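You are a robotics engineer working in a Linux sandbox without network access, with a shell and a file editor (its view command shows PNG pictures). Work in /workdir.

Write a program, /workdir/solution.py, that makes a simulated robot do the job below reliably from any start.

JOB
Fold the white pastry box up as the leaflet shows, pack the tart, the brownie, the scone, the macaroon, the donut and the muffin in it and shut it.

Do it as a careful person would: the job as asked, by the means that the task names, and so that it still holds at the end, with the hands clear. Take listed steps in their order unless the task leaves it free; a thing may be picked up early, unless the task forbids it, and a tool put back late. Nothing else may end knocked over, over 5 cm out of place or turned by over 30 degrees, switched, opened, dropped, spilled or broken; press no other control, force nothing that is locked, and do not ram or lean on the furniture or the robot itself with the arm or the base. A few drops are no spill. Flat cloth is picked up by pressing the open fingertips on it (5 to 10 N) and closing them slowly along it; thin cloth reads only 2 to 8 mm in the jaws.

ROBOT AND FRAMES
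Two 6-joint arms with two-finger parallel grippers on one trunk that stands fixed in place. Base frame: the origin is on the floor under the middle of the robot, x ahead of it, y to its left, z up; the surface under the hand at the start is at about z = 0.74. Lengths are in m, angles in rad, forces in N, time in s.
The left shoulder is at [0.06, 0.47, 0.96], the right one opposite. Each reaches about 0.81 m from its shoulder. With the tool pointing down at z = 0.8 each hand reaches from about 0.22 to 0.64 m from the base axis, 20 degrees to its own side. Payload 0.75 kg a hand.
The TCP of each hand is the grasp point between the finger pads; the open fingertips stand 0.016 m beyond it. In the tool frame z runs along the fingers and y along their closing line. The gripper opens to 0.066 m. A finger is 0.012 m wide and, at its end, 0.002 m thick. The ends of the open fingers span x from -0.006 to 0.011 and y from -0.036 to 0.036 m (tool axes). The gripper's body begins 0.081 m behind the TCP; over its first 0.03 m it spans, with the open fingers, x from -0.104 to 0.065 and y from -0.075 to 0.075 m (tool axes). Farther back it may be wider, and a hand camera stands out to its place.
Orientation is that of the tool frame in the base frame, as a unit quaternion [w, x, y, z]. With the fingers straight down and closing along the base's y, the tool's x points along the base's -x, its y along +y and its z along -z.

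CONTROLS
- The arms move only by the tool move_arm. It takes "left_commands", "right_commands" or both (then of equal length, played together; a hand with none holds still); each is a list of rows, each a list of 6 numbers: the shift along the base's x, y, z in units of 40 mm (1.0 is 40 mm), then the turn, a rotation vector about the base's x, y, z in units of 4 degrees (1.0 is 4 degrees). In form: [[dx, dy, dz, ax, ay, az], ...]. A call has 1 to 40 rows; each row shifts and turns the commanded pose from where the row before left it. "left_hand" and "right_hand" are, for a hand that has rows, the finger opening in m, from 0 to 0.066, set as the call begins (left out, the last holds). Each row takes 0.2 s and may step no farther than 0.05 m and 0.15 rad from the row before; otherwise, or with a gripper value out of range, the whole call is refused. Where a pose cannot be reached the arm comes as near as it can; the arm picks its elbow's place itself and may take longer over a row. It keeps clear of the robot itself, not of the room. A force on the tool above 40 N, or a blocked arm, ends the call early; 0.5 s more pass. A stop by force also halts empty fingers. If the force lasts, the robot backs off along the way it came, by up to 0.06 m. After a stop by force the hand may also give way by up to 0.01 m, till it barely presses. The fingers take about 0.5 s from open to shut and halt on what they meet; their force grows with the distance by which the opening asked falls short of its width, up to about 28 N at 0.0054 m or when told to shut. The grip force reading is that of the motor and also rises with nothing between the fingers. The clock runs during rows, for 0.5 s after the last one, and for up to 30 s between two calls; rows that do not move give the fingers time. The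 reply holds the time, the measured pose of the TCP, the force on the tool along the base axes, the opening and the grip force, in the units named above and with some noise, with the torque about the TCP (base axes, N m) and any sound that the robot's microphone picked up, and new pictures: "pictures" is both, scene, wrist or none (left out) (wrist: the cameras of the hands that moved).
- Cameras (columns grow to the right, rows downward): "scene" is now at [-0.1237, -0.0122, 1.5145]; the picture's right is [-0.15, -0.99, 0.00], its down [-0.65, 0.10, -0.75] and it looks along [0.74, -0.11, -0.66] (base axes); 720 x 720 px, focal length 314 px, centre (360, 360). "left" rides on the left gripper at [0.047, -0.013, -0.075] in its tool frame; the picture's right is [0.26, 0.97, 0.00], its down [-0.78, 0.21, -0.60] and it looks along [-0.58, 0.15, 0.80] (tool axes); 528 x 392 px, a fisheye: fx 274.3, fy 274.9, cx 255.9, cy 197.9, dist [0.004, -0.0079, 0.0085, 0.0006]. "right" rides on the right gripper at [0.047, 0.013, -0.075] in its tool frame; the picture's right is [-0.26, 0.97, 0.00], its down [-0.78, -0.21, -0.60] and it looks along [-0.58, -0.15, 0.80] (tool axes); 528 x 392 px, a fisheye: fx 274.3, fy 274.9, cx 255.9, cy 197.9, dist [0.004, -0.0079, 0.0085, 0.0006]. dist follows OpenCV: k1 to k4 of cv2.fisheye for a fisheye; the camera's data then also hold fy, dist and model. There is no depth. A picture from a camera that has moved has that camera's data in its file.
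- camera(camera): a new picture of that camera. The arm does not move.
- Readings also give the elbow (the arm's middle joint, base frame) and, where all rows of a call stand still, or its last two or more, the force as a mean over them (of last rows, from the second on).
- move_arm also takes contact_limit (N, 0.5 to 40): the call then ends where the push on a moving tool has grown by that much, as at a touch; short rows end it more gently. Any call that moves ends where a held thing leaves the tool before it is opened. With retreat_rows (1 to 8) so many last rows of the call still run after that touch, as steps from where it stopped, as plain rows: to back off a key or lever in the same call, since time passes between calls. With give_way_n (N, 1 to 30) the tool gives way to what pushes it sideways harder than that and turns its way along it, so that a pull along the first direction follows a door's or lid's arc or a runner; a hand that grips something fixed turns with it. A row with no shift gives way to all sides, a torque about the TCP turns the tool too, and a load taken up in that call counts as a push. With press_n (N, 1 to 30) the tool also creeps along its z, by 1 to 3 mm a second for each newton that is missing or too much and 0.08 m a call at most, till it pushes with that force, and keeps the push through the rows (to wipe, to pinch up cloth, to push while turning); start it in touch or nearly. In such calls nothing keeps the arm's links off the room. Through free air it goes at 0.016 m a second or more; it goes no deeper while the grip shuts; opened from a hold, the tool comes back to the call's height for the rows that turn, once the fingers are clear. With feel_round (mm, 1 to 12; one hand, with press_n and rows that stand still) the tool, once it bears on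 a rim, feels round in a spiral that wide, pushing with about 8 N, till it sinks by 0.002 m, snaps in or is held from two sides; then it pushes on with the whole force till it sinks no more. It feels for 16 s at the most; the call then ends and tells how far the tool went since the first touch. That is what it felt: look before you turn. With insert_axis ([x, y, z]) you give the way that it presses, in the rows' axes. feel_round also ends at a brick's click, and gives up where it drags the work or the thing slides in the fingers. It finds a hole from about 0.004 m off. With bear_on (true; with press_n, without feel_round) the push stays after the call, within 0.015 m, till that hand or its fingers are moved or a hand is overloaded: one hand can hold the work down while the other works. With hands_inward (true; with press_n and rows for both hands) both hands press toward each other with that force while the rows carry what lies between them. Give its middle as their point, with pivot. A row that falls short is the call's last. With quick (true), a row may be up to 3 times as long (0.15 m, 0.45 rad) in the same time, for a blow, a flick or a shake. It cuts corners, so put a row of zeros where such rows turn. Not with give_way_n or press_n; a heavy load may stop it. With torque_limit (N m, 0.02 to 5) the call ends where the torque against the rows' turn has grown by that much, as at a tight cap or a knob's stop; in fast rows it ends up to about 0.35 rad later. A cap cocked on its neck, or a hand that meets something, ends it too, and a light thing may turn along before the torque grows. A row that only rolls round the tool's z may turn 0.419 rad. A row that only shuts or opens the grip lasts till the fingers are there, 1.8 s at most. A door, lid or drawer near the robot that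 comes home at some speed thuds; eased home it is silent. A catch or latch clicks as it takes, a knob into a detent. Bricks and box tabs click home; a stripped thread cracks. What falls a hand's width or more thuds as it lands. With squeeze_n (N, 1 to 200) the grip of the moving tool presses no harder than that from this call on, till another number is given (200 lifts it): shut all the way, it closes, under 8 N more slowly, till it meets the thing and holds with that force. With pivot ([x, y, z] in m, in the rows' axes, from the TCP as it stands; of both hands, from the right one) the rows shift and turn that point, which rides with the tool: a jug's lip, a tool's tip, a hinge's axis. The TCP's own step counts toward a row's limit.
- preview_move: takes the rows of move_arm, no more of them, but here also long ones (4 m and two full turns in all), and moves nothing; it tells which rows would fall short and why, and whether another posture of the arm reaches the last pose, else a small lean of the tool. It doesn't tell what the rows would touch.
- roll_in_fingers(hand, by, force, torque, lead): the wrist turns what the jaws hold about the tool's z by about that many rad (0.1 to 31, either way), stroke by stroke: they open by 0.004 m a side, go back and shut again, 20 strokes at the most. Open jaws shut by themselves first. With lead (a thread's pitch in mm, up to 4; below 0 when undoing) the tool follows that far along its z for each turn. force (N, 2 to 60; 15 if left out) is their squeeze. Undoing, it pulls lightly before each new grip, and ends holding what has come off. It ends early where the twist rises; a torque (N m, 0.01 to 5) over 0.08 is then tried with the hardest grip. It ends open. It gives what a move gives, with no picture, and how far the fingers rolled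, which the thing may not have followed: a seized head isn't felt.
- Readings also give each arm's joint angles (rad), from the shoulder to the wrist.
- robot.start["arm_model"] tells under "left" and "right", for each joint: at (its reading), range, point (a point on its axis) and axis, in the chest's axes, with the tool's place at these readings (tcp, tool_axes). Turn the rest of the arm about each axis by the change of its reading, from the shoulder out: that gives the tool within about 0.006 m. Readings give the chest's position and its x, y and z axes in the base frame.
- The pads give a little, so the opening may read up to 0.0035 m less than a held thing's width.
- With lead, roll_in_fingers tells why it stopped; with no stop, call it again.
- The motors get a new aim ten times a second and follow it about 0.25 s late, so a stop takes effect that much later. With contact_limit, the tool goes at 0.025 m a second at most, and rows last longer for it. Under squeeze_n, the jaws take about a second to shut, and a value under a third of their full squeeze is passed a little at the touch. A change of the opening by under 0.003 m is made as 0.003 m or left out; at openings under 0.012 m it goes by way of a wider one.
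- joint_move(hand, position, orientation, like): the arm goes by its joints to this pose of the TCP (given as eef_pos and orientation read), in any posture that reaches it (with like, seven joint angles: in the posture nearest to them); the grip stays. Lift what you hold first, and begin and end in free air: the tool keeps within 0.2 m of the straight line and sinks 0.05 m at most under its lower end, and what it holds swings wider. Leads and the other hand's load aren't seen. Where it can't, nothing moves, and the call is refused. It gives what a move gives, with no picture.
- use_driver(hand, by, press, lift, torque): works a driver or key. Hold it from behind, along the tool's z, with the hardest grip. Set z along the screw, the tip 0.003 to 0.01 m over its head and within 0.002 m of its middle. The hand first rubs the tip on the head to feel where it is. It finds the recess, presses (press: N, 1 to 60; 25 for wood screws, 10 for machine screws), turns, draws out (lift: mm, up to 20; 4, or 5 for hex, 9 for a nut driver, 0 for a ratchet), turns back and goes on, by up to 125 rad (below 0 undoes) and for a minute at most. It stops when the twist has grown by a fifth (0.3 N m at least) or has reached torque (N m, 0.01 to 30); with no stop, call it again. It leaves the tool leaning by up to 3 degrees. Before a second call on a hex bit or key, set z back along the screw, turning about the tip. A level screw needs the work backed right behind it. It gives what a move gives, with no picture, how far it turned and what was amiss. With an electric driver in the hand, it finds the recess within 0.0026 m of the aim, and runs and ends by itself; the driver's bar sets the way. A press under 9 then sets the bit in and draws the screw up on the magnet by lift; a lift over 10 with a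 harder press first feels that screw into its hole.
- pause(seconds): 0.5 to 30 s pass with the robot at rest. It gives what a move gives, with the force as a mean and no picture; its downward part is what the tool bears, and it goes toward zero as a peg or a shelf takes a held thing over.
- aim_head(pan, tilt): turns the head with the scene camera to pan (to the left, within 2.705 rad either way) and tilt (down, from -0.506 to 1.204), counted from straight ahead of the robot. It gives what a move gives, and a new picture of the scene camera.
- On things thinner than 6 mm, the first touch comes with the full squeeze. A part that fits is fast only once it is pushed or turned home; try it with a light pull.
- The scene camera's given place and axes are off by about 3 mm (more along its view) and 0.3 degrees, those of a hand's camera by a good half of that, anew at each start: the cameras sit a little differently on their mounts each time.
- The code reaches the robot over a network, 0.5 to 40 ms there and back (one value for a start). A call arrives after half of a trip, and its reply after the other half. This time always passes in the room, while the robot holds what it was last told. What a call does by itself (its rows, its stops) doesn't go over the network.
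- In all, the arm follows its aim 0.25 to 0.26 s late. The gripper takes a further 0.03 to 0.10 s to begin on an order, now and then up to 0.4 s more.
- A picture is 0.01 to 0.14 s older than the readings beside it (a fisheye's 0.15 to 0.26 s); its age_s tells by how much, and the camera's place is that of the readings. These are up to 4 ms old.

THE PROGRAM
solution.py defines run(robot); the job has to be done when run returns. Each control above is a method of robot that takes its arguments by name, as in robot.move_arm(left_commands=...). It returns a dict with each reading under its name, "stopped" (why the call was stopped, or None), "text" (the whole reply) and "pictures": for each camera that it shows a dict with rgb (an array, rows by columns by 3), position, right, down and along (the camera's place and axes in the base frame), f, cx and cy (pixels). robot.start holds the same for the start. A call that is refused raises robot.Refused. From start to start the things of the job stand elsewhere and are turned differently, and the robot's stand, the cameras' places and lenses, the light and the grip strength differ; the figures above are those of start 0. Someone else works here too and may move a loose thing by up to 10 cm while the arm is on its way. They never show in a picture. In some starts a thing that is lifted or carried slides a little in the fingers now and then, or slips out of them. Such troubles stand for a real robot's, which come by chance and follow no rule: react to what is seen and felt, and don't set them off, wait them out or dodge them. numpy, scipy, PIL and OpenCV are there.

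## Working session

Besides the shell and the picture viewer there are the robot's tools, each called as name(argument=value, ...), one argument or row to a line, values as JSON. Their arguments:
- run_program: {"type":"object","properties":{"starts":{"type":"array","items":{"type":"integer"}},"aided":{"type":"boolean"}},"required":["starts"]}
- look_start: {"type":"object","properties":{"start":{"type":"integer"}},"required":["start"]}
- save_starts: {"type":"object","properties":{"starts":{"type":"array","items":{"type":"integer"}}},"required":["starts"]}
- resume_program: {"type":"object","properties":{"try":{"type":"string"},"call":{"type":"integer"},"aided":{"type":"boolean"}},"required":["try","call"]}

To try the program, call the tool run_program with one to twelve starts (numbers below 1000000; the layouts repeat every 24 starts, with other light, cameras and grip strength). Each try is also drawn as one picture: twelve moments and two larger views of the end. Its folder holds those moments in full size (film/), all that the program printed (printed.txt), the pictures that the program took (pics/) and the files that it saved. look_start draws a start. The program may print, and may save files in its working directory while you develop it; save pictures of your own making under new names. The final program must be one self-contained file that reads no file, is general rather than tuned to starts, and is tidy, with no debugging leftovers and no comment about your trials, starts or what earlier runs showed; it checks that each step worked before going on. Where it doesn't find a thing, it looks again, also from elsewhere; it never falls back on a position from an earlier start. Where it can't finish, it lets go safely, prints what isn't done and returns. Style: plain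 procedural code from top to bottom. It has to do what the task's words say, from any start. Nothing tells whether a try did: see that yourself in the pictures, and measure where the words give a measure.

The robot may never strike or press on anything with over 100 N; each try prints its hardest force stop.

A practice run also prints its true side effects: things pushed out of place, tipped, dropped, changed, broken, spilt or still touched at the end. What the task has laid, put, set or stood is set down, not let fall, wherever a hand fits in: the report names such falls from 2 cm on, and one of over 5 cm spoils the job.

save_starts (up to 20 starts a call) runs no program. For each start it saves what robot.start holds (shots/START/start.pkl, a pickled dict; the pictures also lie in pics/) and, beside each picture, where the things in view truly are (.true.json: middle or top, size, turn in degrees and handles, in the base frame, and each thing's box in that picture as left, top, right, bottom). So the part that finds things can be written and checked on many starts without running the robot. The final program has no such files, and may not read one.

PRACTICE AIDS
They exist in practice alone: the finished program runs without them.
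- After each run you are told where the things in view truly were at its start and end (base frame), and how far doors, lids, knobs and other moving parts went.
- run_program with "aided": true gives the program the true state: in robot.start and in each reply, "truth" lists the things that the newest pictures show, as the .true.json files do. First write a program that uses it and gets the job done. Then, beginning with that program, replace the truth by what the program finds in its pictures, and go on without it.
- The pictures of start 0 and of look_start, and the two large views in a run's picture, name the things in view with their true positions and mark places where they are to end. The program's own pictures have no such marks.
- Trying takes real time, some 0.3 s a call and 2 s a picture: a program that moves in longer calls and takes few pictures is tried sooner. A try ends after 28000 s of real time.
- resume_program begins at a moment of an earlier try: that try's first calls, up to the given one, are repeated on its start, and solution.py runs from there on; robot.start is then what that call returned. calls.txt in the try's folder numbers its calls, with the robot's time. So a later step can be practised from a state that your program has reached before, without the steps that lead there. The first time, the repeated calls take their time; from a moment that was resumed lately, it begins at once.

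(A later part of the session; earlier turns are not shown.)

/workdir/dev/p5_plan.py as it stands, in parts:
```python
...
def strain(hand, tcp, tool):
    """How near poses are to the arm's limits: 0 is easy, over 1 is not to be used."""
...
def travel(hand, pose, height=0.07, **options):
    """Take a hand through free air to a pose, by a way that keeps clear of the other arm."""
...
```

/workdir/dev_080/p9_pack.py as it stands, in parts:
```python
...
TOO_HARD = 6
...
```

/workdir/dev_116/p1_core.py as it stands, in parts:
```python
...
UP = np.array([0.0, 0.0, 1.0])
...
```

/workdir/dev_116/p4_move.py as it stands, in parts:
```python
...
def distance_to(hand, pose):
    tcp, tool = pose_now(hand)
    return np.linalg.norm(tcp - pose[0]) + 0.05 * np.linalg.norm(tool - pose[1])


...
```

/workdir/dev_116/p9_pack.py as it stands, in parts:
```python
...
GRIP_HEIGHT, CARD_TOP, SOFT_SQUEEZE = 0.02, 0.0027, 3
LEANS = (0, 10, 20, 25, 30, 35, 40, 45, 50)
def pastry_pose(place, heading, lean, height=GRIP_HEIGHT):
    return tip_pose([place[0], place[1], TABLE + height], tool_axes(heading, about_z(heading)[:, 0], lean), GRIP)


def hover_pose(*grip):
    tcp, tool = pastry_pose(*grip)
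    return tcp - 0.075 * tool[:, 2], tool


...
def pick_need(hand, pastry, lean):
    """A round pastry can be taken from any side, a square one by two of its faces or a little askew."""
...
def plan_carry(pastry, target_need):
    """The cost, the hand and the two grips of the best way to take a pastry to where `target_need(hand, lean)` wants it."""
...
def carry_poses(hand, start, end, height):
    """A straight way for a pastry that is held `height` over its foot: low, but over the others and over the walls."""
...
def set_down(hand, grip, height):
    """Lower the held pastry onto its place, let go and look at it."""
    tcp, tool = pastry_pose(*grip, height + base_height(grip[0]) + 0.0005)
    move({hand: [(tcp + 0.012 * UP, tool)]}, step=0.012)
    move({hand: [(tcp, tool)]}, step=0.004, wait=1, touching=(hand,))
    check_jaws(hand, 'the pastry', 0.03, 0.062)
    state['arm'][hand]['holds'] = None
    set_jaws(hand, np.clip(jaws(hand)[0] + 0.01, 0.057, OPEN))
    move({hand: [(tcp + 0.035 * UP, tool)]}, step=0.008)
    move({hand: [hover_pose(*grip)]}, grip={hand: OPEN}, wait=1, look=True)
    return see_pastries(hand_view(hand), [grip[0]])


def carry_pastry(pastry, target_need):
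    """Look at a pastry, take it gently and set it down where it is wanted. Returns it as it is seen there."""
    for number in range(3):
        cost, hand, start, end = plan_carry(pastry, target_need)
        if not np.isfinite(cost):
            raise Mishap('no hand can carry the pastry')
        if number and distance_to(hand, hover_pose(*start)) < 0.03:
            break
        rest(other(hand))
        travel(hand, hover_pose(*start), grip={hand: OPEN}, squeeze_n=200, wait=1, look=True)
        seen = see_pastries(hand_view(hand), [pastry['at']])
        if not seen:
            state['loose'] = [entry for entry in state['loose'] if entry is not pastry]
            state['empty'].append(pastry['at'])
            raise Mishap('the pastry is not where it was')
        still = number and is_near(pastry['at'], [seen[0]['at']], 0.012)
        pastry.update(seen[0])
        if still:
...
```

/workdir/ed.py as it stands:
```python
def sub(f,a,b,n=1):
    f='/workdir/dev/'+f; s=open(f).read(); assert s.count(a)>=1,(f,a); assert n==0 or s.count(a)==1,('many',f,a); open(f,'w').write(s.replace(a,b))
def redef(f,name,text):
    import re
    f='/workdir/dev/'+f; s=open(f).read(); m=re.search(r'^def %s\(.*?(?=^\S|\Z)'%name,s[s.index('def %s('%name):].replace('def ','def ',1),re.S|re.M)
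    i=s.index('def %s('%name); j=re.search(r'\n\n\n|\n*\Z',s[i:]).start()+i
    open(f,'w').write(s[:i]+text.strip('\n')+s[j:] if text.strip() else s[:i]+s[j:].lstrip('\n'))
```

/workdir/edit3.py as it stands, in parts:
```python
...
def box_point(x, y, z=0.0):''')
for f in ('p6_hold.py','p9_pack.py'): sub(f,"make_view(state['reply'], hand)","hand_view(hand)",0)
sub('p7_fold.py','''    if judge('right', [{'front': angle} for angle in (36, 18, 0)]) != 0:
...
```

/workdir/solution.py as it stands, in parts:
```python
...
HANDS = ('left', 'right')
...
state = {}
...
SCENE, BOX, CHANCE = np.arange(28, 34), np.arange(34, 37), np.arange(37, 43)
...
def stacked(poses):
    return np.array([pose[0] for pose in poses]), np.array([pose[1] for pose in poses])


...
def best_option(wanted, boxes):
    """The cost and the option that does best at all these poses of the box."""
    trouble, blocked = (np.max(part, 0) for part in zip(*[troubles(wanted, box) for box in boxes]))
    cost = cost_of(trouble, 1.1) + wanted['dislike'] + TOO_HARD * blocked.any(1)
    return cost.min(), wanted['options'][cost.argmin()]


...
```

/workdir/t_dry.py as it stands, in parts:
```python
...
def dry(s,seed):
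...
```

```bash
cd /workdir && cat dev/p5_plan.py && cat t_st.py && cat t_dry.py && nproc
```

```text
# ---------------------------------------------------------------- reach and clearance

REST = {'left': (0.27, 0.43, 1.03), 'right': (0.27, -0.43, 1.03)}


def posture(hand, tcp, tool):
    """For many poses at once: the wrist's reach, the waist's and the shoulder's angle, and the forearm's axes as rows."""
    w = tcp - WRIST_TO_TCP * tool[..., 2] - SHOULDER[hand]
    reach, waist = np.linalg.norm(w, axis=-1), np.arctan2(w[..., 1], w[..., 0])
    slope, crook = np.arctan2(np.hypot(w[..., 0], w[..., 1]), w[..., 2]), np.arccos(np.minimum(reach / 0.605, 1))
    c, s, up, out = np.cos(waist), np.sin(waist), np.cos(slope + crook), np.sin(slope + crook)
    axes = np.stack([up * c, up * s, -out, -s, c, 0 * s, out * c, out * s, up], -1)
    return reach, waist, slope - crook - ELBOW_BEND, axes.reshape(*reach.shape, 3, 3)


def strain(hand, tcp, tool):
    """How near poses are to the arm's limits: 0 is easy, over 1 is not to be used."""
    reach, waist, shoulder, forearm = posture(hand, tcp, tool)
    m = forearm @ tool
    roll, bend = np.arctan2(m[..., 1, 2], m[..., 0, 2]), np.arccos(np.clip(m[..., 2, 2], -1, 1))
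    spin = np.arctan2(m[..., 2, 1], -m[..., 2, 0])
    terms = [(reach - 0.52) / 0.072, (0.24 - reach) / 0.08, (0.6 - bend) / 0.35, (bend - 1.75) / 0.3,
             (np.abs(roll) - 1.9) / 0.8, (np.abs(spin) - 2.2) / 0.65, (np.abs(waist) - 1.7) / 0.5, (shoulder - 0.93) / 0.2]
    return np.maximum(np.max(terms, 0), 0)


def arm_balls(hand, tcp, tool, opening):
    """Centres and radii of balls that cover the fingers (the first eight, from the tips up), the hand and the forearm."""
    balls = [(x, s * (opening / 2 + y), z, r) for x, y, z, r in
             ((0.003, 0.003, 0.006, 0.007), (0.001, 0.007, -0.009, 0.012), (-0.001, 0.011, -0.03, 0.017),
              (-0.003, 0.016, -0.058, 0.027)) for s in (1, -1)]
    balls += [(0.0, y, -0.097, 0.025) for y in (-0.058, -0.029, 0.0, 0.029, 0.058)]
    balls += [(-0.05, 0.0, -0.115, 0.028), (-0.08, 0.0, -0.108, 0.031), (0.04, 0.0, -0.097, 0.026)]
    balls = np.array(balls + [(0.0, 0.0, z, 0.042) for z in (-0.135, -0.17, -WRIST_TO_TCP)])
    centres = tcp[..., None, :] + balls[:, :3] @ np.swapaxes(tool, -1, -2)
    forearm = centres[..., -1:, :] - np.linspace(0.06, FOREARM, 5)[:, None] * posture(hand, tcp, tool)[3][..., 2:, :]
    return np.concatenate([centres, forearm], -2), np.r_[balls[:, 3], np.full(5, 0.045)]


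def stacked(poses):
    return np.array([pose[0] for pose in poses]), np.array([pose[1] for pose in poses])


def standing_arm(hand):
    return arm_balls(hand, *state['arm'][hand]['goal'], state['arm'][hand]['opening'])


def gaps_to_each(balls, things):
    """The clearance of sets of balls from each of some other balls."""
    squares = (balls[0] ** 2).sum(-1)[..., None] + (things[0] ** 2).sum(-1)[..., None, :] - 2 * balls[0] @ np.swapaxes(things[0], -1, -2)
    return (np.sqrt(np.maximum(squares, 0)) - balls[1][:, None] - things[1]).min(-2)


def gap_between(balls, things):
    return gaps_to_each(balls, things).min(-1, initial=1.0)


def gap_to_room(balls):
    """Clearance of a hand's body from the table, and of the whole arm from the platform and the leaflet."""
    centres, radii = balls
    table = (centres[..., 6:, 2] - radii[6:] - TABLE).min(-1)
    platform = np.linalg.norm(np.maximum(centres[..., [0, 2]] - [PLATFORM_FRONT, PLATFORM_TOP], 0), axis=-1)
    return np.minimum(table, (np.minimum(platform - 0.012, gap_to_leaflet(centres) - 0.006) - radii).min(-1))


def frames_with(degrees):
    """The panels' frames, with some creases at other angles than they have now."""
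    angles = state['x'][CREASES].copy()
    for name, angle in degrees.items():
        angles[HINGES.index(name)] = np.radians(angle)
    return panel_frames(state['x'][BOX], angles)


def family(name):
    """A panel and all that hang on it."""
    return [name] + [n for child in PANELS if PANELS[child][0] == name for n in family(child)]


def card_points(part='floor', degrees=()):
    """Points on the edges of a panel and of all that hang on it, and on the face of the lid."""
    frames, edges = frames_with(dict(degrees)), np.flatnonzero(np.isin(MARKS['panel'], family(part)))[::3]
    face = np.array([(x, y, 0.0) for x in (-0.06, -0.02, 0.02, 0.06) for y in (0.2, 0.24, 0.28, 0.32)])
    return np.vstack([place_marks(frames, edges), face @ frames['lid'][0].T + frames['lid'][1]])


def standing_card():
    points = card_points()
    points = points[points[:, 2] > TABLE + 0.02]
    return points, np.zeros(len(points))


def pastry_balls(places):
    centres = np.reshape(places, (-1, 3)) * [1, 1, 0] + (TABLE + 0.006) * UP
    return centres, np.full(len(centres), PASTRY_RADIUS)


def places_of(pastries):
    return [pastry['at'] for pastry in pastries]


def loose_pastries():
    return pastry_balls(places_of(state['loose']))


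def packed_pastries():
    return pastry_balls([box_point(*slot) for slot in state['packed']])


def joined(*sets):
    return np.vstack([balls[0] for balls in sets]), np.concatenate([balls[1] for balls in sets])


# ---------------------------------------------------------------- needs
# A need lists the ways in which a hand could do a step: for each option a few telling poses,
# kept in the box frame so that they can be judged for other places of the box too.

TOO_HARD = 6


def need(hand, options, poses_of, dislike, opening=OPEN, keep_off=None):
    options = list(options)
    tcp, tool = stacked([stacked(poses_of(*option)) for option in options])
    centres, radii = arm_balls(hand, tcp, tool, opening)
    keep_off = keep_off or pastry_balls([])
    return {'hand': hand, 'options': options, 'tcp': in_box(tcp), 'tool': about_z(-state['x'][BOX[2]]) @ tool, 'opening': opening,
            'dislike': np.array([dislike(*option) for option in options]), 'keep off': (in_box(keep_off[0]), keep_off[1]),
            'sweeps': np.zeros((0, 3)),
            'crowding': (0.016 - gap_between((centres[..., :-5, :], radii[:-5]), keep_off).min(1)) / 0.016}


def need_poses(wanted, box):
    spin = about_z(box[2])
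    return wanted['tcp'] @ spin.T + [box[0], box[1], TABLE], spin @ wanted['tool']


def option_balls(wanted, box, number):
    centres, radii = arm_balls(wanted['hand'], *(part[number] for part in need_poses(wanted, box)), wanted['opening'])
    return centres.reshape(-1, 3), np.tile(radii, len(centres))


def troubles(wanted, box, avoid=None):
    """For each option how near it comes to the limits (over 1 is too near), and which pastries are in its way."""
    tcp, tool = need_poses(wanted, box)
    balls = arm_balls(wanted['hand'], tcp, tool, wanted['opening'])
    tips = balls[0][..., :2, :]
    overhang = np.where(tips[..., 2] < TABLE + 0.013, (0.022 - within_table(tips)) / 0.012, 0).max(-1)
    forearm = (balls[0][..., -5:, :] - [box[0], box[1], TABLE]) @ about_z(box[2]), balls[1][-5:]
    terms = [strain(wanted['hand'], tcp, tool), (0.025 - gap_to_room(balls)) / 0.02, overhang,
             (0.025 - gap_between(forearm, wanted['keep off'])) / 0.025]
    if avoid is not None:
        terms.append((0.05 - gap_between(balls, avoid)) / 0.035)
    trouble = np.maximum(np.max(terms, (0, 2)), wanted['crowding'])
    if 'lid' in wanted:
        lid = wanted['lid'] @ about_z(box[2]).T + [box[0], box[1], TABLE]
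        trouble = np.maximum(trouble, (0.025 - gap_to_room((lid, np.zeros(lid.shape[1])))) / 0.02)
    return trouble + state['wariness'], gaps_to_each(balls, loose_pastries()).min(1) < 0.006


def cost_of(trouble, limit):
    return np.minimum(trouble, 2.0) ** 2 + TOO_HARD * (trouble > limit)


def weigh_holder(wanted, box, limit):
    """For each option of a need, the best way for the other hand to hold the box meanwhile: its number,
    what it costs that hand to keep clear, its trouble, and the pastries in its way."""
    alone, blocked = troubles(wanted['holder'], box)
    trouble = np.maximum(np.vstack([wanted['nearness'], alone]), alone)
    cost = cost_of(trouble, limit) + wanted['holder']['dislike'] + blocked.sum(1)
    best = cost[:-1].argmin(1)
    return best, cost[:-1].min(1) - cost[-1].min(), trouble[np.arange(len(best)), best], blocked[best]


def weigh(wanted, box, avoid=None, limit=1.0):
    """The best option's number, cost and trouble, and the pastries in its way."""
    trouble, blocked = troubles(wanted, box, avoid)
    cost = cost_of(trouble, limit) + wanted['dislike']
    rank = cost + blocked.sum(1)
    if 'holder' in wanted:
        _, extra, holding, cramped = weigh_holder(wanted, box, limit)
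        rank, cost, trouble, blocked = rank + extra, cost + extra, np.maximum(trouble, holding), blocked | cramped
    best = rank.argmin()
    return best, cost[best], trouble[best], blocked[best]


def choose(wanted):
    """The best option as the box lies now, or None if none will do."""
    best, _, trouble, blocked = weigh(wanted, state['x'][BOX])
    return wanted['options'][best] if trouble <= 1 and not blocked.any() else None


def best_option(wanted, boxes):
    """The cost and the option that does best at all these poses of the box."""
    trouble, blocked = (np.max(part, 0) for part in zip(*[troubles(wanted, box) for box in boxes]))
    cost = cost_of(trouble, 1.1) + wanted['dislike'] + TOO_HARD * blocked.any(1)
    return cost.min(), wanted['options'][cost.argmin()]


# ---------------------------------------------------------------- ways through free air

def raised(pose, height):
    """The pose lifted till the lowest part of the hand is at least `height` over the table."""
    centres, radii = arm_balls('left', *pose, OPEN)
    lowest = min((centres[:19, 2] - radii[:19]).min(), (pose[0] + pose[1] @ TIP)[2])
    return pose[0] + UP * max(0.0, TABLE + height - lowest), pose[1]


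def route(hand, pose, height, retreat):
    """Poses that lead up, across by the joints over all that stands in the way, and to just over the given pose.
    On the way across, the waist swings outward by `retreat`."""
    start = raised(state['arm'][hand]['goal'], height)
    first, last = inverse(hand, *start, state['arm'][hand]['q']), inverse(hand, *raised(pose, height))
    count = int((np.abs(last - first).max() + 2 * retreat) / 0.1) + 1
    outward = np.array([retreat if hand == 'left' else -retreat, 0, 0, 0, 0, 0])
    steps = [first + (last - first) * t + outward * min(1, 4 * t, 4 - 4 * t) for t in np.linspace(0, 1, count + 1)]
    tcp, tool = stacked([raised(forward(hand, q), height) for q in steps])
    lifts = np.arange(0, 0.25, 0.015)
    balls = arm_balls(hand, tcp[:, None] + lifts[:, None] * UP, np.repeat(tool[:, None], len(lifts), 1), OPEN)
    gaps = np.minimum(gap_to_room(balls), gap_between(balls, standing_card()))
    lift = np.pad(lifts[np.minimum(gaps, 0.018).argmax(1)], 1)
    return list(zip(tcp + np.max([lift[:-2], lift[1:-1], lift[2:]], 0)[:, None] * UP, tool))


def rest_pose(hand):
    return np.array(REST[hand]), tool_axes(0.0)


def is_idle(hand):
    return not is_pressing(hand) and not state['arm'][hand]['holds']


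def travel(hand, pose, height=0.07, **options):
    """Take a hand through free air to a pose, by a way that keeps clear of the other arm."""
    if not state['arm'][hand]['exact']:
        move({hand: [raised(state['arm'][hand]['goal'], height)]})
        fix_aim(hand)
    avoid, best = standing_arm(other(hand)), (-np.inf, None)
    for retreat, extra in ((0, 0), (0.2, 0), (0, 0.08), (0.4, 0), (0.4, 0.08), (0.7, 0.08)):
        poses = route(hand, pose, height + extra, retreat)
        gaps = gap_between(arm_balls(hand, *stacked(poses), OPEN), avoid)
        best = max(best, (gaps.min(), poses), key=lambda b: b[0])
        if gaps.min() >= min(0.04, gaps[0], gaps[-1]):
            break
    move({hand: best[1] + [pose]}, step=0.04, degrees=8.0, **options)


def rest(hand):
    if is_pressing(hand):
        lift_off(hand)
    if np.linalg.norm(state['arm'][hand]['goal'][0] - REST[hand]) > 0.02:
        travel(hand, rest_pose(hand))


def make_way(hand, pose):
    """Send the other hand to its rest if it has nothing to do and stands near this pose."""
    if is_idle(other(hand)) and gap_between(arm_balls(hand, *pose, OPEN), standing_arm(other(hand))) < 0.15:
        rest(other(hand))


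def lift_off(hand, height=0.03):
    tcp, tool = state['arm'][hand]['goal']
    move({hand: [(tcp + 0.004 * UP, tool)]}, step=0.002, touching=(hand,))
    move({hand: [(tcp + height * UP, tool)]})


def draw_back(hand, distance, **options):
    tcp, tool = state['arm'][hand]['goal']
    move({hand: [(tcp - distance * tool[:, 2], tool)]}, step=0.012, **options)


exec(open('/workdir/t_dry.py').read().replace("if __name__=='__main__':","if 0:"))
_mv=move
def move(paths,*a,**k):
    for h,p in paths.items():
        tcp,tool=stacked(fill_in(state['arm'][h]['goal'],p,0.022,5)); s=strain(h,tcp,tool); j=s.argmax()
        if s[j]>1.2:
            q=inverse(h,tcp[j],tool[j]); sys.stdout.write('%s %s %d/%d s%.2f q%s reach %.3f tcp%s lean %.0f\n'%(who(),h,j,len(s),s[j],q*57.3,posture(h,tcp[j],tool[j])[0],tcp[j]*1000,np.degrees(np.arccos(-tool[j][2,2]))))
    _mv(paths,*a,**k)
for NAME in sys.argv[1:]:
    state.update(pickle.load(open(f'/tmp/dry_{NAME}_lambdaforpacking.pkl','rb'))); rng=np.random.default_rng(0)
    class R: Refused=ZeroDivisionError
    state['robot']=R; make_room(pack_needs(),True)
    while state['loose']: pack_one()
# kinematic dry run of the whole job: python t_dry.py layout[:seed] ...
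exec(open('/workdir/ld.py').read())
import time,traceback,os
TP=pickle.load(open('true_pose.pkl','rb'))
_s=open('dev_103/p3_room.py').read(); exec(_s[_s.index('def find_room'):_s.index('def within_table')])
out=[]; worst={}
def who():
    names=[f.name for f in traceback.extract_stack()[:-2] if f.name not in('<module>','<lambda>','attempt','_attempt','do_job','move','dry','pin','g')]
    return '/'.join(names[-2:]) if names[-1] not in('travel','approach','rest') else '/'.join(names[-3:])
def note(kind,value):
    k=(kind,who()); worst[k]=min(worst.get(k,9),value)
def move(paths,grip=None,push=None,step=0.022,degrees=5.0,touching=(),wait=0,look=False,**o):
    poses={h:fill_in(state['arm'][h]['goal'],p,step,degrees) for h,p in paths.items()}
    for h,v in (grip or {}).items(): state['arm'][h]['opening']=v
    for h,p in poses.items():
        a=state['arm'][h]; tcp,tool=stacked(p); c,r=balls=arm_balls(h,tcp,tool,a['opening'])
        g=(gap_to_leaflet(c)-r).min()
        if g<0.006: note('LEAF',g)
        g=(np.linalg.norm(np.maximum(c[...,[0,2]]-[PLATFORM_FRONT,PLATFORM_TOP],0),axis=-1)-r).min()
        if g<0.006: note('PLAT',g)
        g=gap_between(balls,standing_arm(other(h))).min()
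        if g<0.004 and len(paths)<2: note('ARM',g)
        if 'pastry' not in who() and 'set_down' not in who():
            g=gap_between(balls,joined(loose_pastries(),packed_pastries())).min()
            if g<0.0: note('PAST',g)
        if who().split('/')[-1] in('travel',):
            g=gap_between((c[:-3],r),standing_card()).min(initial=1)
            if g<-0.004: note('CARD',g)
        s=strain(h,tcp,tool).max()
        if s>1.12: note('STRAIN',-s/100)
        for pose in p[::3]+p[-1:]: a['q']=joints_for(h,*pose,a['q'])
        a['goal']=p[-1]; a['push']=(push or {}).get(h,np.zeros(6))
def shift_aim(h,shifts,**o): state['arm'][h]['opening']=o.get(h+'_hand',state['arm'][h]['opening'])
def fix_aim(h): state['arm'][h]['exact']=True
def jaws(h): return (0.045 if state['arm'][h]['holds']=='pastry' else max(state['arm'][h]['opening'],0.002)),5
def check_jaws(*a): pass
def look_over(*a): pass
def look_close(h): pass
def hand_view(h): pass
def count_packed(): pass
def check_table(): pass
def bear_down(h,pose,push): move({h:[pose]},push={h:push})
def judge(h,c): set_creases(c[0]); return 0
def see_pastries(v,m,*a):
    p=state.get('last')
    return [{'at':np.r_[np.array(m[0][:2])+rng.normal(0,0.001,2),0.755],'turn':p['turn'] if p else np.nan,'score':1,'name':p['name']}]
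def find_pastries():
    for h in HANDS: rest(h)
_carry=carry_pastry
def carry_pastry(p,tn):
    state['last']=p; c,h,s,e=plan_carry(p,tn); r=_carry(p,tn); r['turn']=p['turn']+e[1]-s[1]; r['at'][:2]+=rng.normal(0,0.003,2)
    out.append(p['name'][:2]+h[0].upper()+('' if is_in_box(r['at']) else '(%.0f,%.0f)'%tuple(r['at'][:2]*100))); return r
_pinch=pinch_up
def pinch_up(spot,touch,sq):
    _pinch(spot,touch,sq); state['x'][BOX]+=np.r_[spot['inward'][:2]*rng.uniform(0.004,0.011),rng.normal(0,0.012)]
    return 34 if rng.random()<0.35 else 0
def look_over(*a): pass
def press_tabs_home(*a): state['clicks']+=2
_move_box=move_box
def move_box(t):
    b=state['x'][BOX].copy(); _move_box(t)
    if np.abs(b-state['x'][BOX]).max()>0:
        state['x'][BOX]+=rng.normal(0,[0.002,0.003,0.008]); out.append('[%.0f,%.0f,%.0f]'%tuple(state['x'][BOX]*[1000,1000,57.3]))
def survey():
    for h in HANDS: state['arm'][h]['goal']=rest_pose(h); state['arm'][h]['q']=inverse(h,*rest_pose(h))
_attempt=attempt
def print(*a,**k): out.append('!! '+' '.join(map(str,a)))
def attempt(what,step,*a):
    t=time.process_time(); n=len(out)
    pickle.dump({k:v for k,v in state.items() if k not in('robot','reply')},open('/tmp/dry_%s_%s.pkl'%(NAME,step.__name__.strip('<>')+(what.split()[-2]+what.split()[-1] if 'room' in what else ''.join(a).replace(' ',''))),'wb'))
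    r=_attempt(what,step,*a); t=time.process_time()-t
    if len(out)>n and 'packing the' not in what: out.insert(n,'<'+(what.split('for ')[-1].replace('the ','').replace(' wall','') if 'room' in what else step.__name__+' '+''.join(a))+':')
    if t>40: out.append('%.0fs'%t)
    if PLOT and 'room' in what: ims.append(plot(size=300))
    return r
def dry(s,seed):
    global rng; rng=np.random.default_rng(seed*100+s)
    r=pickle.load(open(f'shots/{s}/start.pkl','rb'))
    class R: start=r; Refused=ZeroDivisionError
    state.clear(); start_estimate(); start_arms(R); state.update({'edges': [], 'leaflet': None, 'loose': [], 'packed': [], 'empty': [],'springy':{},'wariness':0})
    state['mount']={h:find_mount(make_view(r,h)) for h in HANDS}
    state['x'][BOX]=TP[s]; find_room(make_view(r,'scene'))
    if s in(2,8,15,23): state['edges']=[(about_z(np.radians(a))[:2,0],o) for a,o in((135,-0.645),(45,0.153))]
    elif len(state['edges'])<2: state['edges']=state['edges'][:1]+[(np.array([1.0,0]),0.226 if s in(4,9) else 0.25)]
    state['leaflet']['at']+=rng.normal(0,0.003,2)
    T=json.load(open(glob.glob(f'shots/{s}/pics/*scene*.true.json')[0]))['things']
    state['loose']=[{'at':np.r_[t['centre'][:2],0.755],'name':t['name'],'turn':np.radians(t['yaw']) if t['name']=='brownie' else np.nan} for t in T if t['name'] in PASTRY_NAMES]
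    if PLOT: ims.append(plot(size=300))
    try: do_job(); out.append('DONE')
    except GiveUp as g: out.append('GAVE UP')
    let_go()
    for h in HANDS: rest(h)
PLOT='-p' in sys.argv; ims=[]
if __name__=='__main__':
    for NAME in [a for a in sys.argv[1:] if a!='-p']:
        s,seed=(list(map(int,NAME.split(':')))+[0])[:2]; out.clear(); worst.clear(); t=time.time()
        try: dry(s,seed)
        except Exception: out.append('CRASH '+traceback.format_exc()[-600:])
        sys.stdout.write('%s (%.0fs) %s\n   %s\n'%(NAME,time.time()-t,' '.join(out),'; '.join('%s %s %.0f'%(*k,v*(1000 if k[0]!='STRAIN' else -10000)) for k,v in worst.items()))); sys.stdout.flush()
    if PLOT: sheet(ims,4)
2
```

```bash
cd /workdir && python - <<'E'
from ed import *
redef('p9_pack.py','hover_pose','''def hover_pose(hand, *grip):
    """Back along the fingers from a grip, or straight over it where the arm does not reach that far back."""
    tcp, tool = pastry_pose(*grip)
    back = tcp - 0.075 * tool[:, 2]
    return back if strain(hand, back, tool) <= 1.1 else tcp + 0.07 * UP, tool
''')
sub('p9_pack.py','[hover_pose(*grip)]','[hover_pose(hand, *grip)]')
sub('p9_pack.py','distance_to(hand, hover_pose(*start))','distance_to(hand, hover_pose(hand, *start))')
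sub('p9_pack.py','travel(hand, hover_pose(*start)','travel(hand, hover_pose(hand, *start)')
E
grep -n hover_pose dev/p*.py dev/dbg.py; sed -n '/^def hover_pose/,/^def swing_of/p' dev/p9_pack.py; cat mke.sh mk.sh; (OMP_NUM_THREADS=1 timeout 400 python t_dry.py 15:2 0 > o1.txt 2>&1 & OMP_NUM_THREADS=1 timeout 400 python t_dry.py 8:1 5 > o2.txt 2>&1; wait); cat o1.txt o2.txt
```

```text
dev/p9_pack.py:138:def hover_pose(hand, *grip):
dev/p9_pack.py:216:    move({hand: [hover_pose(hand, *grip)]}, grip={hand: OPEN}, wait=1, look=True)
dev/p9_pack.py:226:        if number and distance_to(hand, hover_pose(hand, *start)) < 0.03:
dev/p9_pack.py:229:        travel(hand, hover_pose(hand, *start), grip={hand: OPEN}, squeeze_n=200, wait=1, look=True)
def hover_pose(hand, *grip):
    """Back along the fingers from a grip, or straight over it where the arm does not reach that far back."""
    tcp, tool = pastry_pose(*grip)
    back = tcp - 0.075 * tool[:, 2]
    return back if strain(hand, back, tool) <= 1.1 else tcp + 0.07 * UP, tool


def grip_need(hand, grips, dislike, opening=OPEN):
    return need(hand, grips, lambda *grip: [pastry_pose(*grip), pastry_pose(*grip, 0.09)], dislike, opening,
                joined(standing_card(), packed_pastries()))


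def swing_of(hand, place, heading):
#!/bin/bash
./mk.sh $(cd dev; ls p[0-9]_*.py) dbg.py state.py "$@"
#!/bin/bash
cd /workdir/dev; cat "$@" > /workdir/solution.py
15:2 (99s) <a side: maL(46,-4) [328,180,38] <other side: maR(47,-20) doR(54,-26) [406,139,28] 75s <fold_side side-: [430,138,34] <fold_ear front ear-: [375,124,23] <fold_ear front ear+: [329,102,48] <squeeze_ear back ear-: [392,124,23] <front: [354,135,23] <lid: taR(55,-18) scR(63,-11) [421,-17,8] <packing: [393,-4,8] brR maR taR scR muR doR DONE
   STRAIN carry_pastry/carry_pastry 161; STRAIN find_pastries/rest/travel 166
0 (36s) <other side: [390,258,-2] <fold_side side+: !! folding up the other side wall: the side wall stays on the table [343,259,1] <fold_ear back ear-: [446,205,-11] <fold_ear front ear+: [381,276,-12] <front: [344,116,-2] <lid: [418,82,2] <packing: [341,39,-3] scR muR maR doR brR taR DONE
   
8:1 (130s) <a side: scR(47,-20) muL(54,5) [310,145,31] <other side: taR(44,-13) brR(63,-20) muR(57,-27) [402,140,27] 99s <fold_side side-: [418,162,33] [411,141,29] <fold_ear front ear+: [332,99,47] <squeeze_ear back ear-: [405,116,33] <front: [306,99,3] <lid: taR(57,0) [415,-24,8] <packing: [376,22,-8] taR scR maR doR brR muR DONE
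   STRAIN carry_pastry/carry_pastry 151
5 (32s) <a side: [467,181,-3] <other side: [394,265,-2] <front: [354,122,13] <lid: [391,41,-7] <packing: [339,39,-7] scR maR muR taR doR brR DONE
   
```

```bash
cd /workdir && (OMP_NUM_THREADS=1 timeout 200 python t_st.py 15:2 > o1.txt 2>&1 & OMP_NUM_THREADS=1 timeout 200 python t_st.py 8:1 > o2.txt 2>&1; wait); cat o1.txt o2.txt
```

```text
(no output)
```

```bash
cd /workdir && sed '/^for NAME in sys.argv/,$d' t_st.py > t_st2.py && cat >> t_st2.py <<'E'
for NAME in sys.argv[1:]:
    s,seed=(list(map(int,NAME.split(':')))+[0])[:2]; dry(s,seed); sys.stdout.write(' '.join(out)+'\n')
E
./mke.sh e0.py; (OMP_NUM_THREADS=1 timeout 300 python t_st2.py 15:2 > o1.txt 2>&1 & OMP_NUM_THREADS=1 timeout 300 python t_st2.py 8:1 > o2.txt 2>&1; wait); cat o1.txt o2.txt
```

```text
carry_pastry/carry_pastry right 8/16 s1.61 q[  35.4   43.6   88.9 -173.2    2.6  173.4] reach 0.472 tcp[ 569.5 -109.   804.3] lean 50
find_pastries/rest/travel right 14/46 s1.66 q[ 16.3  24.4  89.2 -78.4   0.9  61.9] reach 0.471 tcp[ 671.8 -294.7 1007.4] lean 66
<a side: maL(46,-4) [328,180,38] <other side: maR(47,-20) doR(54,-26) [406,139,28] 83s <fold_side side-: [430,138,34] <fold_ear front ear-: [375,124,23] <fold_ear front ear+: [329,102,48] <squeeze_ear back ear-: [392,124,23] <front: [354,135,23] <lid: taR(55,-18) scR(63,-11) [421,-17,8] <packing: [393,-4,8] brR maR taR scR muR doR DONE
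carry_pastry/carry_pastry right 2/4 s1.21 q[ 48.8  53.8  68.1 -32.7   9.8  36.8] reach 0.533 tcp[524.7  32.5 801.5] lean 50
carry_pastry/carry_pastry right 5/18 s1.51 q[ 41.5  49.   77.6  17.6   3.6 -18.5] reach 0.507 tcp[551.5 -29.9 804.3] lean 50
<a side: scR(47,-20) muL(54,5) [310,145,31] <other side: taR(44,-13) brR(63,-20) muR(57,-27) [402,140,27] 107s <fold_side side-: [418,162,33] [411,141,29] <fold_ear front ear+: [332,99,47] <squeeze_ear back ear-: [405,116,33] <front: [306,99,3] <lid: taR(57,0) [415,-24,8] <packing: [376,22,-8] taR scR maR doR brR muR DONE
```

```bash
cd /workdir && python - <<'E'
from ed import *
redef('p9_pack.py','plan_carry','''def plan_carry(pastry, target_need):
    """The cost, the hand and the two grips of the best way to take a pastry to where `target_need(hand, lean)` wants it."""
    plans, loose = [(np.inf, None, None, None)], state['loose']
    state['loose'] = [entry for entry in loose if entry is not pastry]
    for hand, lean in product(HANDS, LEANS):
        cost, start = best_option(pick_need(hand, pastry, lean), [state['x'][BOX]])
        more, end = best_option(target_need(hand, lean), [state['x'][BOX]]) if cost < TOO_HARD else (np.inf, None)
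        if more < TOO_HARD:
            on_the_way = strain(hand, *stacked(carry_poses(hand, start, end, GRIP_HEIGHT))).max()
            plans.append((cost + more + 6 * max(0.0, on_the_way - 1), hand, start, end))
    state['loose'] = loose
    return min(plans, key=lambda plan: plan[0])
''')
E
./mke.sh e0.py; python -c "
import ast;ast.parse(open('solution.py').read())"; timeout 100 python t_st.py 8:1; cp -r dev dev_117; (OMP_NUM_THREADS=1 nohup python t_st2.py 15:2 8:1 2 23 > o1.txt 2>&1 &)
```

```text
(no output)
```

run_program(
  starts=[1010,1016,1023,1031],
)

```text
start 1010: the program ran to its end; ended at 1968 s after 897 calls; force stops 0; side effects: none; picture: runs/117_start1010/film.png
truly, at the start (base frame, m): white pastry box middle [0.336, 0.24, 0.741], turned 37.0 degrees; tart middle [0.441, -0.132, 0.751], turned -94.0 degrees; white pastry box inside top [0.335, 0.241, 0.742], turned 37.0 degrees; brownie middle [0.544, -0.086, 0.751], turned -77.0 degrees; scone middle [0.387, -0.049, 0.753], turned 138.0 degrees; macaroon middle [0.527, -0.202, 0.754], turned 169.0 degrees; donut middle [0.477, 0.006, 0.75], turned 126.0 degrees; muffin middle [0.611, 0.139, 0.755], turned -132.0 degrees; white pastry box front wall middle [0.415, 0.136, 0.741], turned to -0.0 degrees (shut 90.0, open 0.0); white pastry box wall top middle [0.433, 0.113, 0.741], turned to -0.0 degrees (shut 90.0, open 0.0); white pastry box inner wall middle [0.45, 0.091, 0.741], turned to -0.0 degrees (shut 90.0, open 0.0); white pastry box left front ear middle [0.315, 0.058, 0.741], turned to -0.0 degrees (shut 90.0, open 0.0); white pastry box left side middle [0.235, 0.163, 0.741], turned to 0.0 degrees (shut 90.0, open 0.0); white pastry box right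 front ear middle [0.517, 0.212, 0.741], turned to -0.0 degrees (shut 90.0, open 0.0); white pastry box right side middle [0.437, 0.317, 0.741], turned to 0.0 degrees (shut 90.0, open 0.0); white pastry box back wall middle [0.257, 0.344, 0.741], turned to -0.0 degrees (shut 90.0, open 0.0)
truly, at the end (base frame, m): white pastry box middle [0.442, -0.035, 0.741], turned 14.0 degrees; white pastry box inside top [0.441, -0.033, 0.742], turned 14.0 degrees; scone middle [0.412, -0.098, 0.755], turned -159.0 degrees; macaroon middle [0.397, -0.033, 0.756], turned -107.0 degrees; donut middle [0.493, -0.078, 0.752], turned -180.0 degrees; leaflet middle [0.518, 0.429, 0.873], turned -55.0 degrees; white pastry box lid flap middle [0.465, -0.131, 0.871], turned to 27.2 degrees (shut 90.0, open 0.0); white pastry box wall top middle [0.466, -0.134, 0.793], turned to 80.7 degrees (shut 90.0, open 0.0); white pastry box left lid wing middle [0.349, -0.053, 0.815], turned to 99.8 degrees (shut 90.0, open 0.0); white pastry box front wall middle [0.466, -0.136, 0.767], turned to 89.5 degrees (shut 90.0, open 0.0); white pastry box inner wall middle [0.465, -0.131, 0.768], turned to 98.4 degrees (shut 90.0, open 0.0)
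truly, parts that move: white pastry box front wall turns from 90 (shut) to 0 (open) degrees: -0 at the start, -3.7 to 90.6 on the way, 89.5 at the end; white pastry box wall top turns from 90 (shut) to 0 (open) degrees: -0 at the start, -0.5 to 88.1 on the way, 80.7 at the end; white pastry box inner wall turns from 90 (shut) to 0 (open) degrees: -0 at the start, -0.4 to 106.9 on the way, 98.4 at the end; white pastry box left front ear turns from 90 (shut) to 0 (open) degrees: -0 at the start, -76.1 to 151.9 on the way, 89.6 at the end; white pastry box left side turns from 90 (shut) to 0 (open) degrees: 0 at the start, 0 to 166.4 on the way, 89.4 at the end; white pastry box right front ear turns from 90 (shut) to 0 (open) degrees: -0 at the start, -69.2 to 152.9 on the way, 89.6 at the end; white pastry box right side turns from 90 (shut) to 0 (open) degrees: 0 at the start, 0 to 165.2 on the way, 89.2 at the end; white pastry box back wall turns from 90 (shut) to 0 (open) degrees: -0 at the start, -1.3 to 90.5 on the way, 85.8 at the end

start 1016: the program ran to its end; ended at 1708 s after 756 calls; force stops 0; side effects: tart was let fall 4 cm into its place; picture: runs/117_start1016/film.png
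truly, at the start (base frame, m): white pastry box middle [0.292, 0.146, 0.741], turned 32.0 degrees; tart middle [0.456, -0.108, 0.751], turned 23.0 degrees; white pastry box inside top [0.292, 0.147, 0.742], turned 32.0 degrees; brownie middle [0.565, -0.022, 0.751], turned 77.0 degrees; scone middle [0.344, -0.062, 0.755], turned 59.0 degrees; macaroon middle [0.602, -0.099, 0.754], turned -116.0 degrees; donut middle [0.552, -0.203, 0.75], turned 63.0 degrees; muffin middle [0.611, 0.093, 0.755], turned 144.0 degrees; white pastry box front wall middle [0.361, 0.034, 0.741], turned to -0.0 degrees (shut 90.0, open 0.0); white pastry box wall top middle [0.376, 0.01, 0.741], turned to -0.0 degrees (shut 90.0, open 0.0); white pastry box right side middle [0.401, 0.212, 0.741], turned to -0.0 degrees (shut 90.0, open 0.0); white pastry box right front ear middle [0.469, 0.1, 0.741], turned to -0.0 degrees (shut 90.0, open 0.0); white pastry box inner wall middle [0.39, -0.014, 0.741], turned to -0.0 degrees (shut 90.0, open 0.0); white pastry box left side middle [0.184, 0.079, 0.741], turned to 0.0 degrees (shut 90.0, open 0.0); white pastry box left front ear middle [0.253, -0.033, 0.741], turned to -0.0 degrees (shut 90.0, open 0.0); white pastry box back wall middle [0.224, 0.257, 0.741], turned to -0.0 degrees (shut 90.0, open 0.0)
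truly, at the end (base frame, m): white pastry box middle [0.474, -0.036, 0.741], turned 9.0 degrees; tart middle [0.483, -0.002, 0.753], turned 37.0 degrees; white pastry box inside top [0.474, -0.035, 0.742], turned 9.0 degrees; scone middle [0.421, 0.02, 0.755], turned 135.0 degrees; macaroon middle [0.426, -0.027, 0.756], turned -29.0 degrees; donut middle [0.438, -0.098, 0.752], turned -60.0 degrees; muffin middle [0.475, -0.058, 0.757], turned -128.0 degrees; leaflet middle [0.536, 0.479, 0.873], turned -46.0 degrees; white pastry box lid flap middle [0.49, -0.134, 0.872], turned to 25.1 degrees (shut 90.0, open 0.0); white pastry box left front ear middle [0.42, -0.149, 0.767], turned to 89.6 degrees (shut 90.0, open 0.0); white pastry box wall top middle [0.49, -0.138, 0.793], turned to 87.9 degrees (shut 90.0, open 0.0); white pastry box front wall middle [0.491, -0.14, 0.767], turned to 89.5 degrees (shut 90.0, open 0.0)
truly, parts that move: white pastry box front wall turns from 90 (shut) to 0 (open) degrees: -0 at the start, -6.3 to 90.5 on the way, 89.5 at the end; white pastry box wall top turns from 90 (shut) to 0 (open) degrees: -0 at the start, -0.4 to 102.5 on the way, 87.9 at the end; white pastry box right side turns from 90 (shut) to 0 (open) degrees: -0 at the start, -0 to 166.9 on the way, 89.9 at the end; white pastry box right front ear turns from 90 (shut) to 0 (open) degrees: -0 at the start, -79.9 to 151.7 on the way, 89.6 at the end; white pastry box inner wall turns from 90 (shut) to 0 (open) degrees: -0 at the start, -0.5 to 107.9 on the way, 91.3 at the end; white pastry box left side turns from 90 (shut) to 0 (open) degrees: 0 at the start, 0 to 165.8 on the way, 90.3 at the end; white pastry box left front ear turns from 90 (shut) to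 0 (open) degrees: -0 at the start, -74.1 to 152.5 on the way, 89.6 at the end; white pastry box back wall turns from 90 (shut) to 0 (open) degrees: -0 at the start, -1.3 to 90.5 on the way, 85.8 at the end

start 1023: the program ran to its end; ended at 714 s after 354 calls; force stops 0; side effects: none; picture: runs/117_start1023/film.png
truly, at the start (base frame, m): white pastry box middle [0.287, 0.179, 0.741], turned 38.0 degrees; tart middle [0.351, -0.129, 0.751], turned 85.0 degrees; white pastry box inside top [0.287, 0.18, 0.742], turned 38.0 degrees; brownie middle [0.585, -0.055, 0.751], turned 158.0 degrees; scone middle [0.5, -0.107, 0.753], turned -108.0 degrees; macaroon middle [0.578, 0.156, 0.754], turned 32.0 degrees; donut middle [0.546, 0.032, 0.75], turned -107.0 degrees; muffin middle [0.627, -0.18, 0.755], turned -139.0 degrees; white pastry box left front ear middle [0.268, -0.002, 0.741], turned to -0.0 degrees (shut 90.0, open 0.0); white pastry box front wall middle [0.368, 0.076, 0.741], turned to -0.0 degrees (shut 90.0, open 0.0); white pastry box wall top middle [0.385, 0.054, 0.741], turned to -0.0 degrees (shut 90.0, open 0.0); white pastry box right side middle [0.387, 0.258, 0.741], turned to 0.0 degrees (shut 90.0, open 0.0); white pastry box inner wall middle [0.403, 0.032, 0.741], turned to -0.0 degrees (shut 90.0, open 0.0); white pastry box left side middle [0.187, 0.101, 0.741], turned to 0.0 degrees (shut 90.0, open 0.0); white pastry box right front ear middle [0.468, 0.154, 0.741], turned to -0.0 degrees (shut 90.0, open 0.0); white pastry box back wall middle [0.207, 0.282, 0.741], turned to -0.0 degrees (shut 90.0, open 0.0)
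truly, at the end (base frame, m): white pastry box middle [0.331, 0.184, 0.741], turned 42.0 degrees; tart middle [0.351, -0.129, 0.751], turned 85.0 degrees; white pastry box inside top [0.33, 0.185, 0.742], turned 42.0 degrees; brownie middle [0.585, -0.055, 0.751], turned 158.0 degrees; scone middle [0.5, -0.107, 0.753], turned -108.0 degrees; macaroon middle [0.439, -0.074, 0.754], turned -27.0 degrees; donut middle [0.479, -0.204, 0.75], turned -85.0 degrees; muffin middle [0.627, -0.18, 0.755], turned -139.0 degrees; white pastry box right back ear middle [0.337, 0.357, 0.765], turned to -40.8 degrees (shut 90.0, open 0.0); white pastry box right lid wing middle [0.242, 0.458, 0.741], turned to 0.1 degrees (shut 90.0, open 0.0); white pastry box lid middle [0.157, 0.375, 0.741], turned to -0.0 degrees (shut 90.0, open 0.0); leaflet middle [0.512, 0.488, 0.873], turned -52.0 degrees; white pastry box back wall middle [0.243, 0.281, 0.741], turned to 0.2 degrees (shut 90.0, open 0.0); white pastry box right side middle [0.407, 0.254, 0.767], turned to 86.1 degrees (shut 90.0, open 0.0); white pastry box left back ear middle [0.204, 0.215, 0.766], turned to 77.6 degrees (shut 90.0, open 0.0); white pastry box lid flap middle [0.074, 0.466, 0.741], turned to 0.1 degrees (shut 90.0, open 0.0)
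truly, parts that move: white pastry box left front ear turns from 90 (shut) to 0 (open) degrees: -0 at the start, -79.3 to 152 on the way, 91 at the end; white pastry box front wall turns from 90 (shut) to 0 (open) degrees: -0 at the start, -2.5 to 2.3 on the way, -1 at the end; white pastry box wall top turns from 90 (shut) to 0 (open) degrees: -0 at the start, -0.4 to 2.4 on the way, 1 at the end; white pastry box right side turns from 90 (shut) to 0 (open) degrees: 0 at the start, 0 to 167.1 on the way, 86.1 at the end; white pastry box inner wall turns from 90 (shut) to 0 (open) degrees: -0 at the start, -0.4 to 1.1 on the way, -0.2 at the end; white pastry box left side turns from 90 (shut) to 0 (open) degrees: 0 at the start, 0 to 166.8 on the way, 91.5 at the end; white pastry box right front ear turns from 90 (shut) to 0 (open) degrees: -0 at the start, -80.4 to -0 on the way, -30.7 at the end; white pastry box back wall turns from 90 (shut) to 0 (open) degrees: -0 at the start, -1.4 to 0.2 on the way, 0.2 at the end

start 1031: the program ran to its end; ended at 911 s after 414 calls; force stops 0; side effects: none; picture: runs/117_start1031/film.png
truly, at the start (base frame, m): white pastry box middle [0.297, 0.2, 0.741], turned 73.0 degrees; tart middle [0.651, -0.207, 0.751], turned 154.0 degrees; white pastry box inside top [0.296, 0.201, 0.742], turned 73.0 degrees; brownie middle [0.547, -0.079, 0.751], turned 153.0 degrees; scone middle [0.601, 0.059, 0.753], turned 48.0 degrees; macaroon middle [0.468, -0.039, 0.754], turned 149.0 degrees; donut middle [0.679, 0.144, 0.75], turned 94.0 degrees; muffin middle [0.517, 0.035, 0.755], turned 171.0 degrees; white pastry box right side middle [0.334, 0.322, 0.741], turned to 0.0 degrees (shut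 90.0, open 0.0); white pastry box left front ear middle [0.387, 0.042, 0.741], turned to -0.0 degrees (shut 90.0, open 0.0); white pastry box front wall middle [0.423, 0.163, 0.741], turned to -0.0 degrees (shut 90.0, open 0.0); white pastry box right front ear middle [0.46, 0.285, 0.741], turned to -0.0 degrees (shut 90.0, open 0.0); white pastry box wall top middle [0.45, 0.155, 0.741], turned to -0.0 degrees (shut 90.0, open 0.0); white pastry box left side middle [0.261, 0.079, 0.741], turned to 0.0 degrees (shut 90.0, open 0.0); white pastry box inner wall middle [0.477, 0.147, 0.741], turned to -0.0 degrees (shut 90.0, open 0.0); white pastry box back wall middle [0.172, 0.238, 0.741], turned to -0.0 degrees (shut 90.0, open 0.0)
truly, at the end (base frame, m): white pastry box middle [0.334, 0.183, 0.741], turned 43.0 degrees; tart middle [0.651, -0.207, 0.751], turned 154.0 degrees; white pastry box inside top [0.333, 0.184, 0.742], turned 43.0 degrees; brownie middle [0.547, -0.079, 0.751], turned 153.0 degrees; scone middle [0.356, -0.07, 0.753], turned 57.0 degrees; macaroon middle [0.506, -0.218, 0.754], turned 167.0 degrees; donut middle [0.425, -0.146, 0.75], turned 48.0 degrees; muffin middle [0.439, -0.067, 0.755], turned 135.0 degrees; white pastry box right back ear middle [0.336, 0.356, 0.766], turned to -38.8 degrees (shut 90.0, open 0.0); white pastry box right lid wing middle [0.24, 0.455, 0.741], turned to 0.5 degrees (shut 90.0, open 0.0); leaflet middle [0.501, 0.474, 0.873], turned -55.0 degrees; white pastry box lid middle [0.157, 0.37, 0.741], turned to 0.0 degrees (shut 90.0, open 0.0); white pastry box back wall middle [0.244, 0.278, 0.741], turned to 0.0 degrees (shut 90.0, open 0.0); white pastry box lid flap middle [0.072, 0.46, 0.741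], turned to 0.0 degrees (shut 90.0, open 0.0); white pastry box right side middle [0.409, 0.254, 0.767], turned to 86.6 degrees (shut 90.0, open 0.0); white pastry box left back ear middle [0.207, 0.211, 0.766], turned to 77.7 degrees (shut 90.0, open 0.0)
truly, parts that move: white pastry box right side turns from 90 (shut) to 0 (open) degrees: 0 at the start, 0 to 167.6 on the way, 86.6 at the end; white pastry box left front ear turns from 90 (shut) to 0 (open) degrees: -0 at the start, -81.1 to 151.7 on the way, 78.2 at the end; white pastry box front wall turns from 90 (shut) to 0 (open) degrees: -0 at the start, -4.5 to 2 on the way, -0.1 at the end; white pastry box right front ear turns from 90 (shut) to 0 (open) degrees: -0 at the start, -81.4 to -0 on the way, -31.1 at the end; white pastry box wall top turns from 90 (shut) to 0 (open) degrees: -0 at the start, -0 to 3.7 on the way, 0.3 at the end; white pastry box left side turns from 90 (shut) to 0 (open) degrees: 0 at the start, 0 to 167.4 on the way, 91.4 at the end; white pastry box inner wall turns from 90 (shut) to 0 (open) degrees: -0 at the start, -0.7 to -0 on the way, -0.2 at the end; white pastry box back wall turns from 90 (shut) to 0 (open) degrees: -0 at the start, -2.5 to 0.6 on the way, 0 at the end
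```

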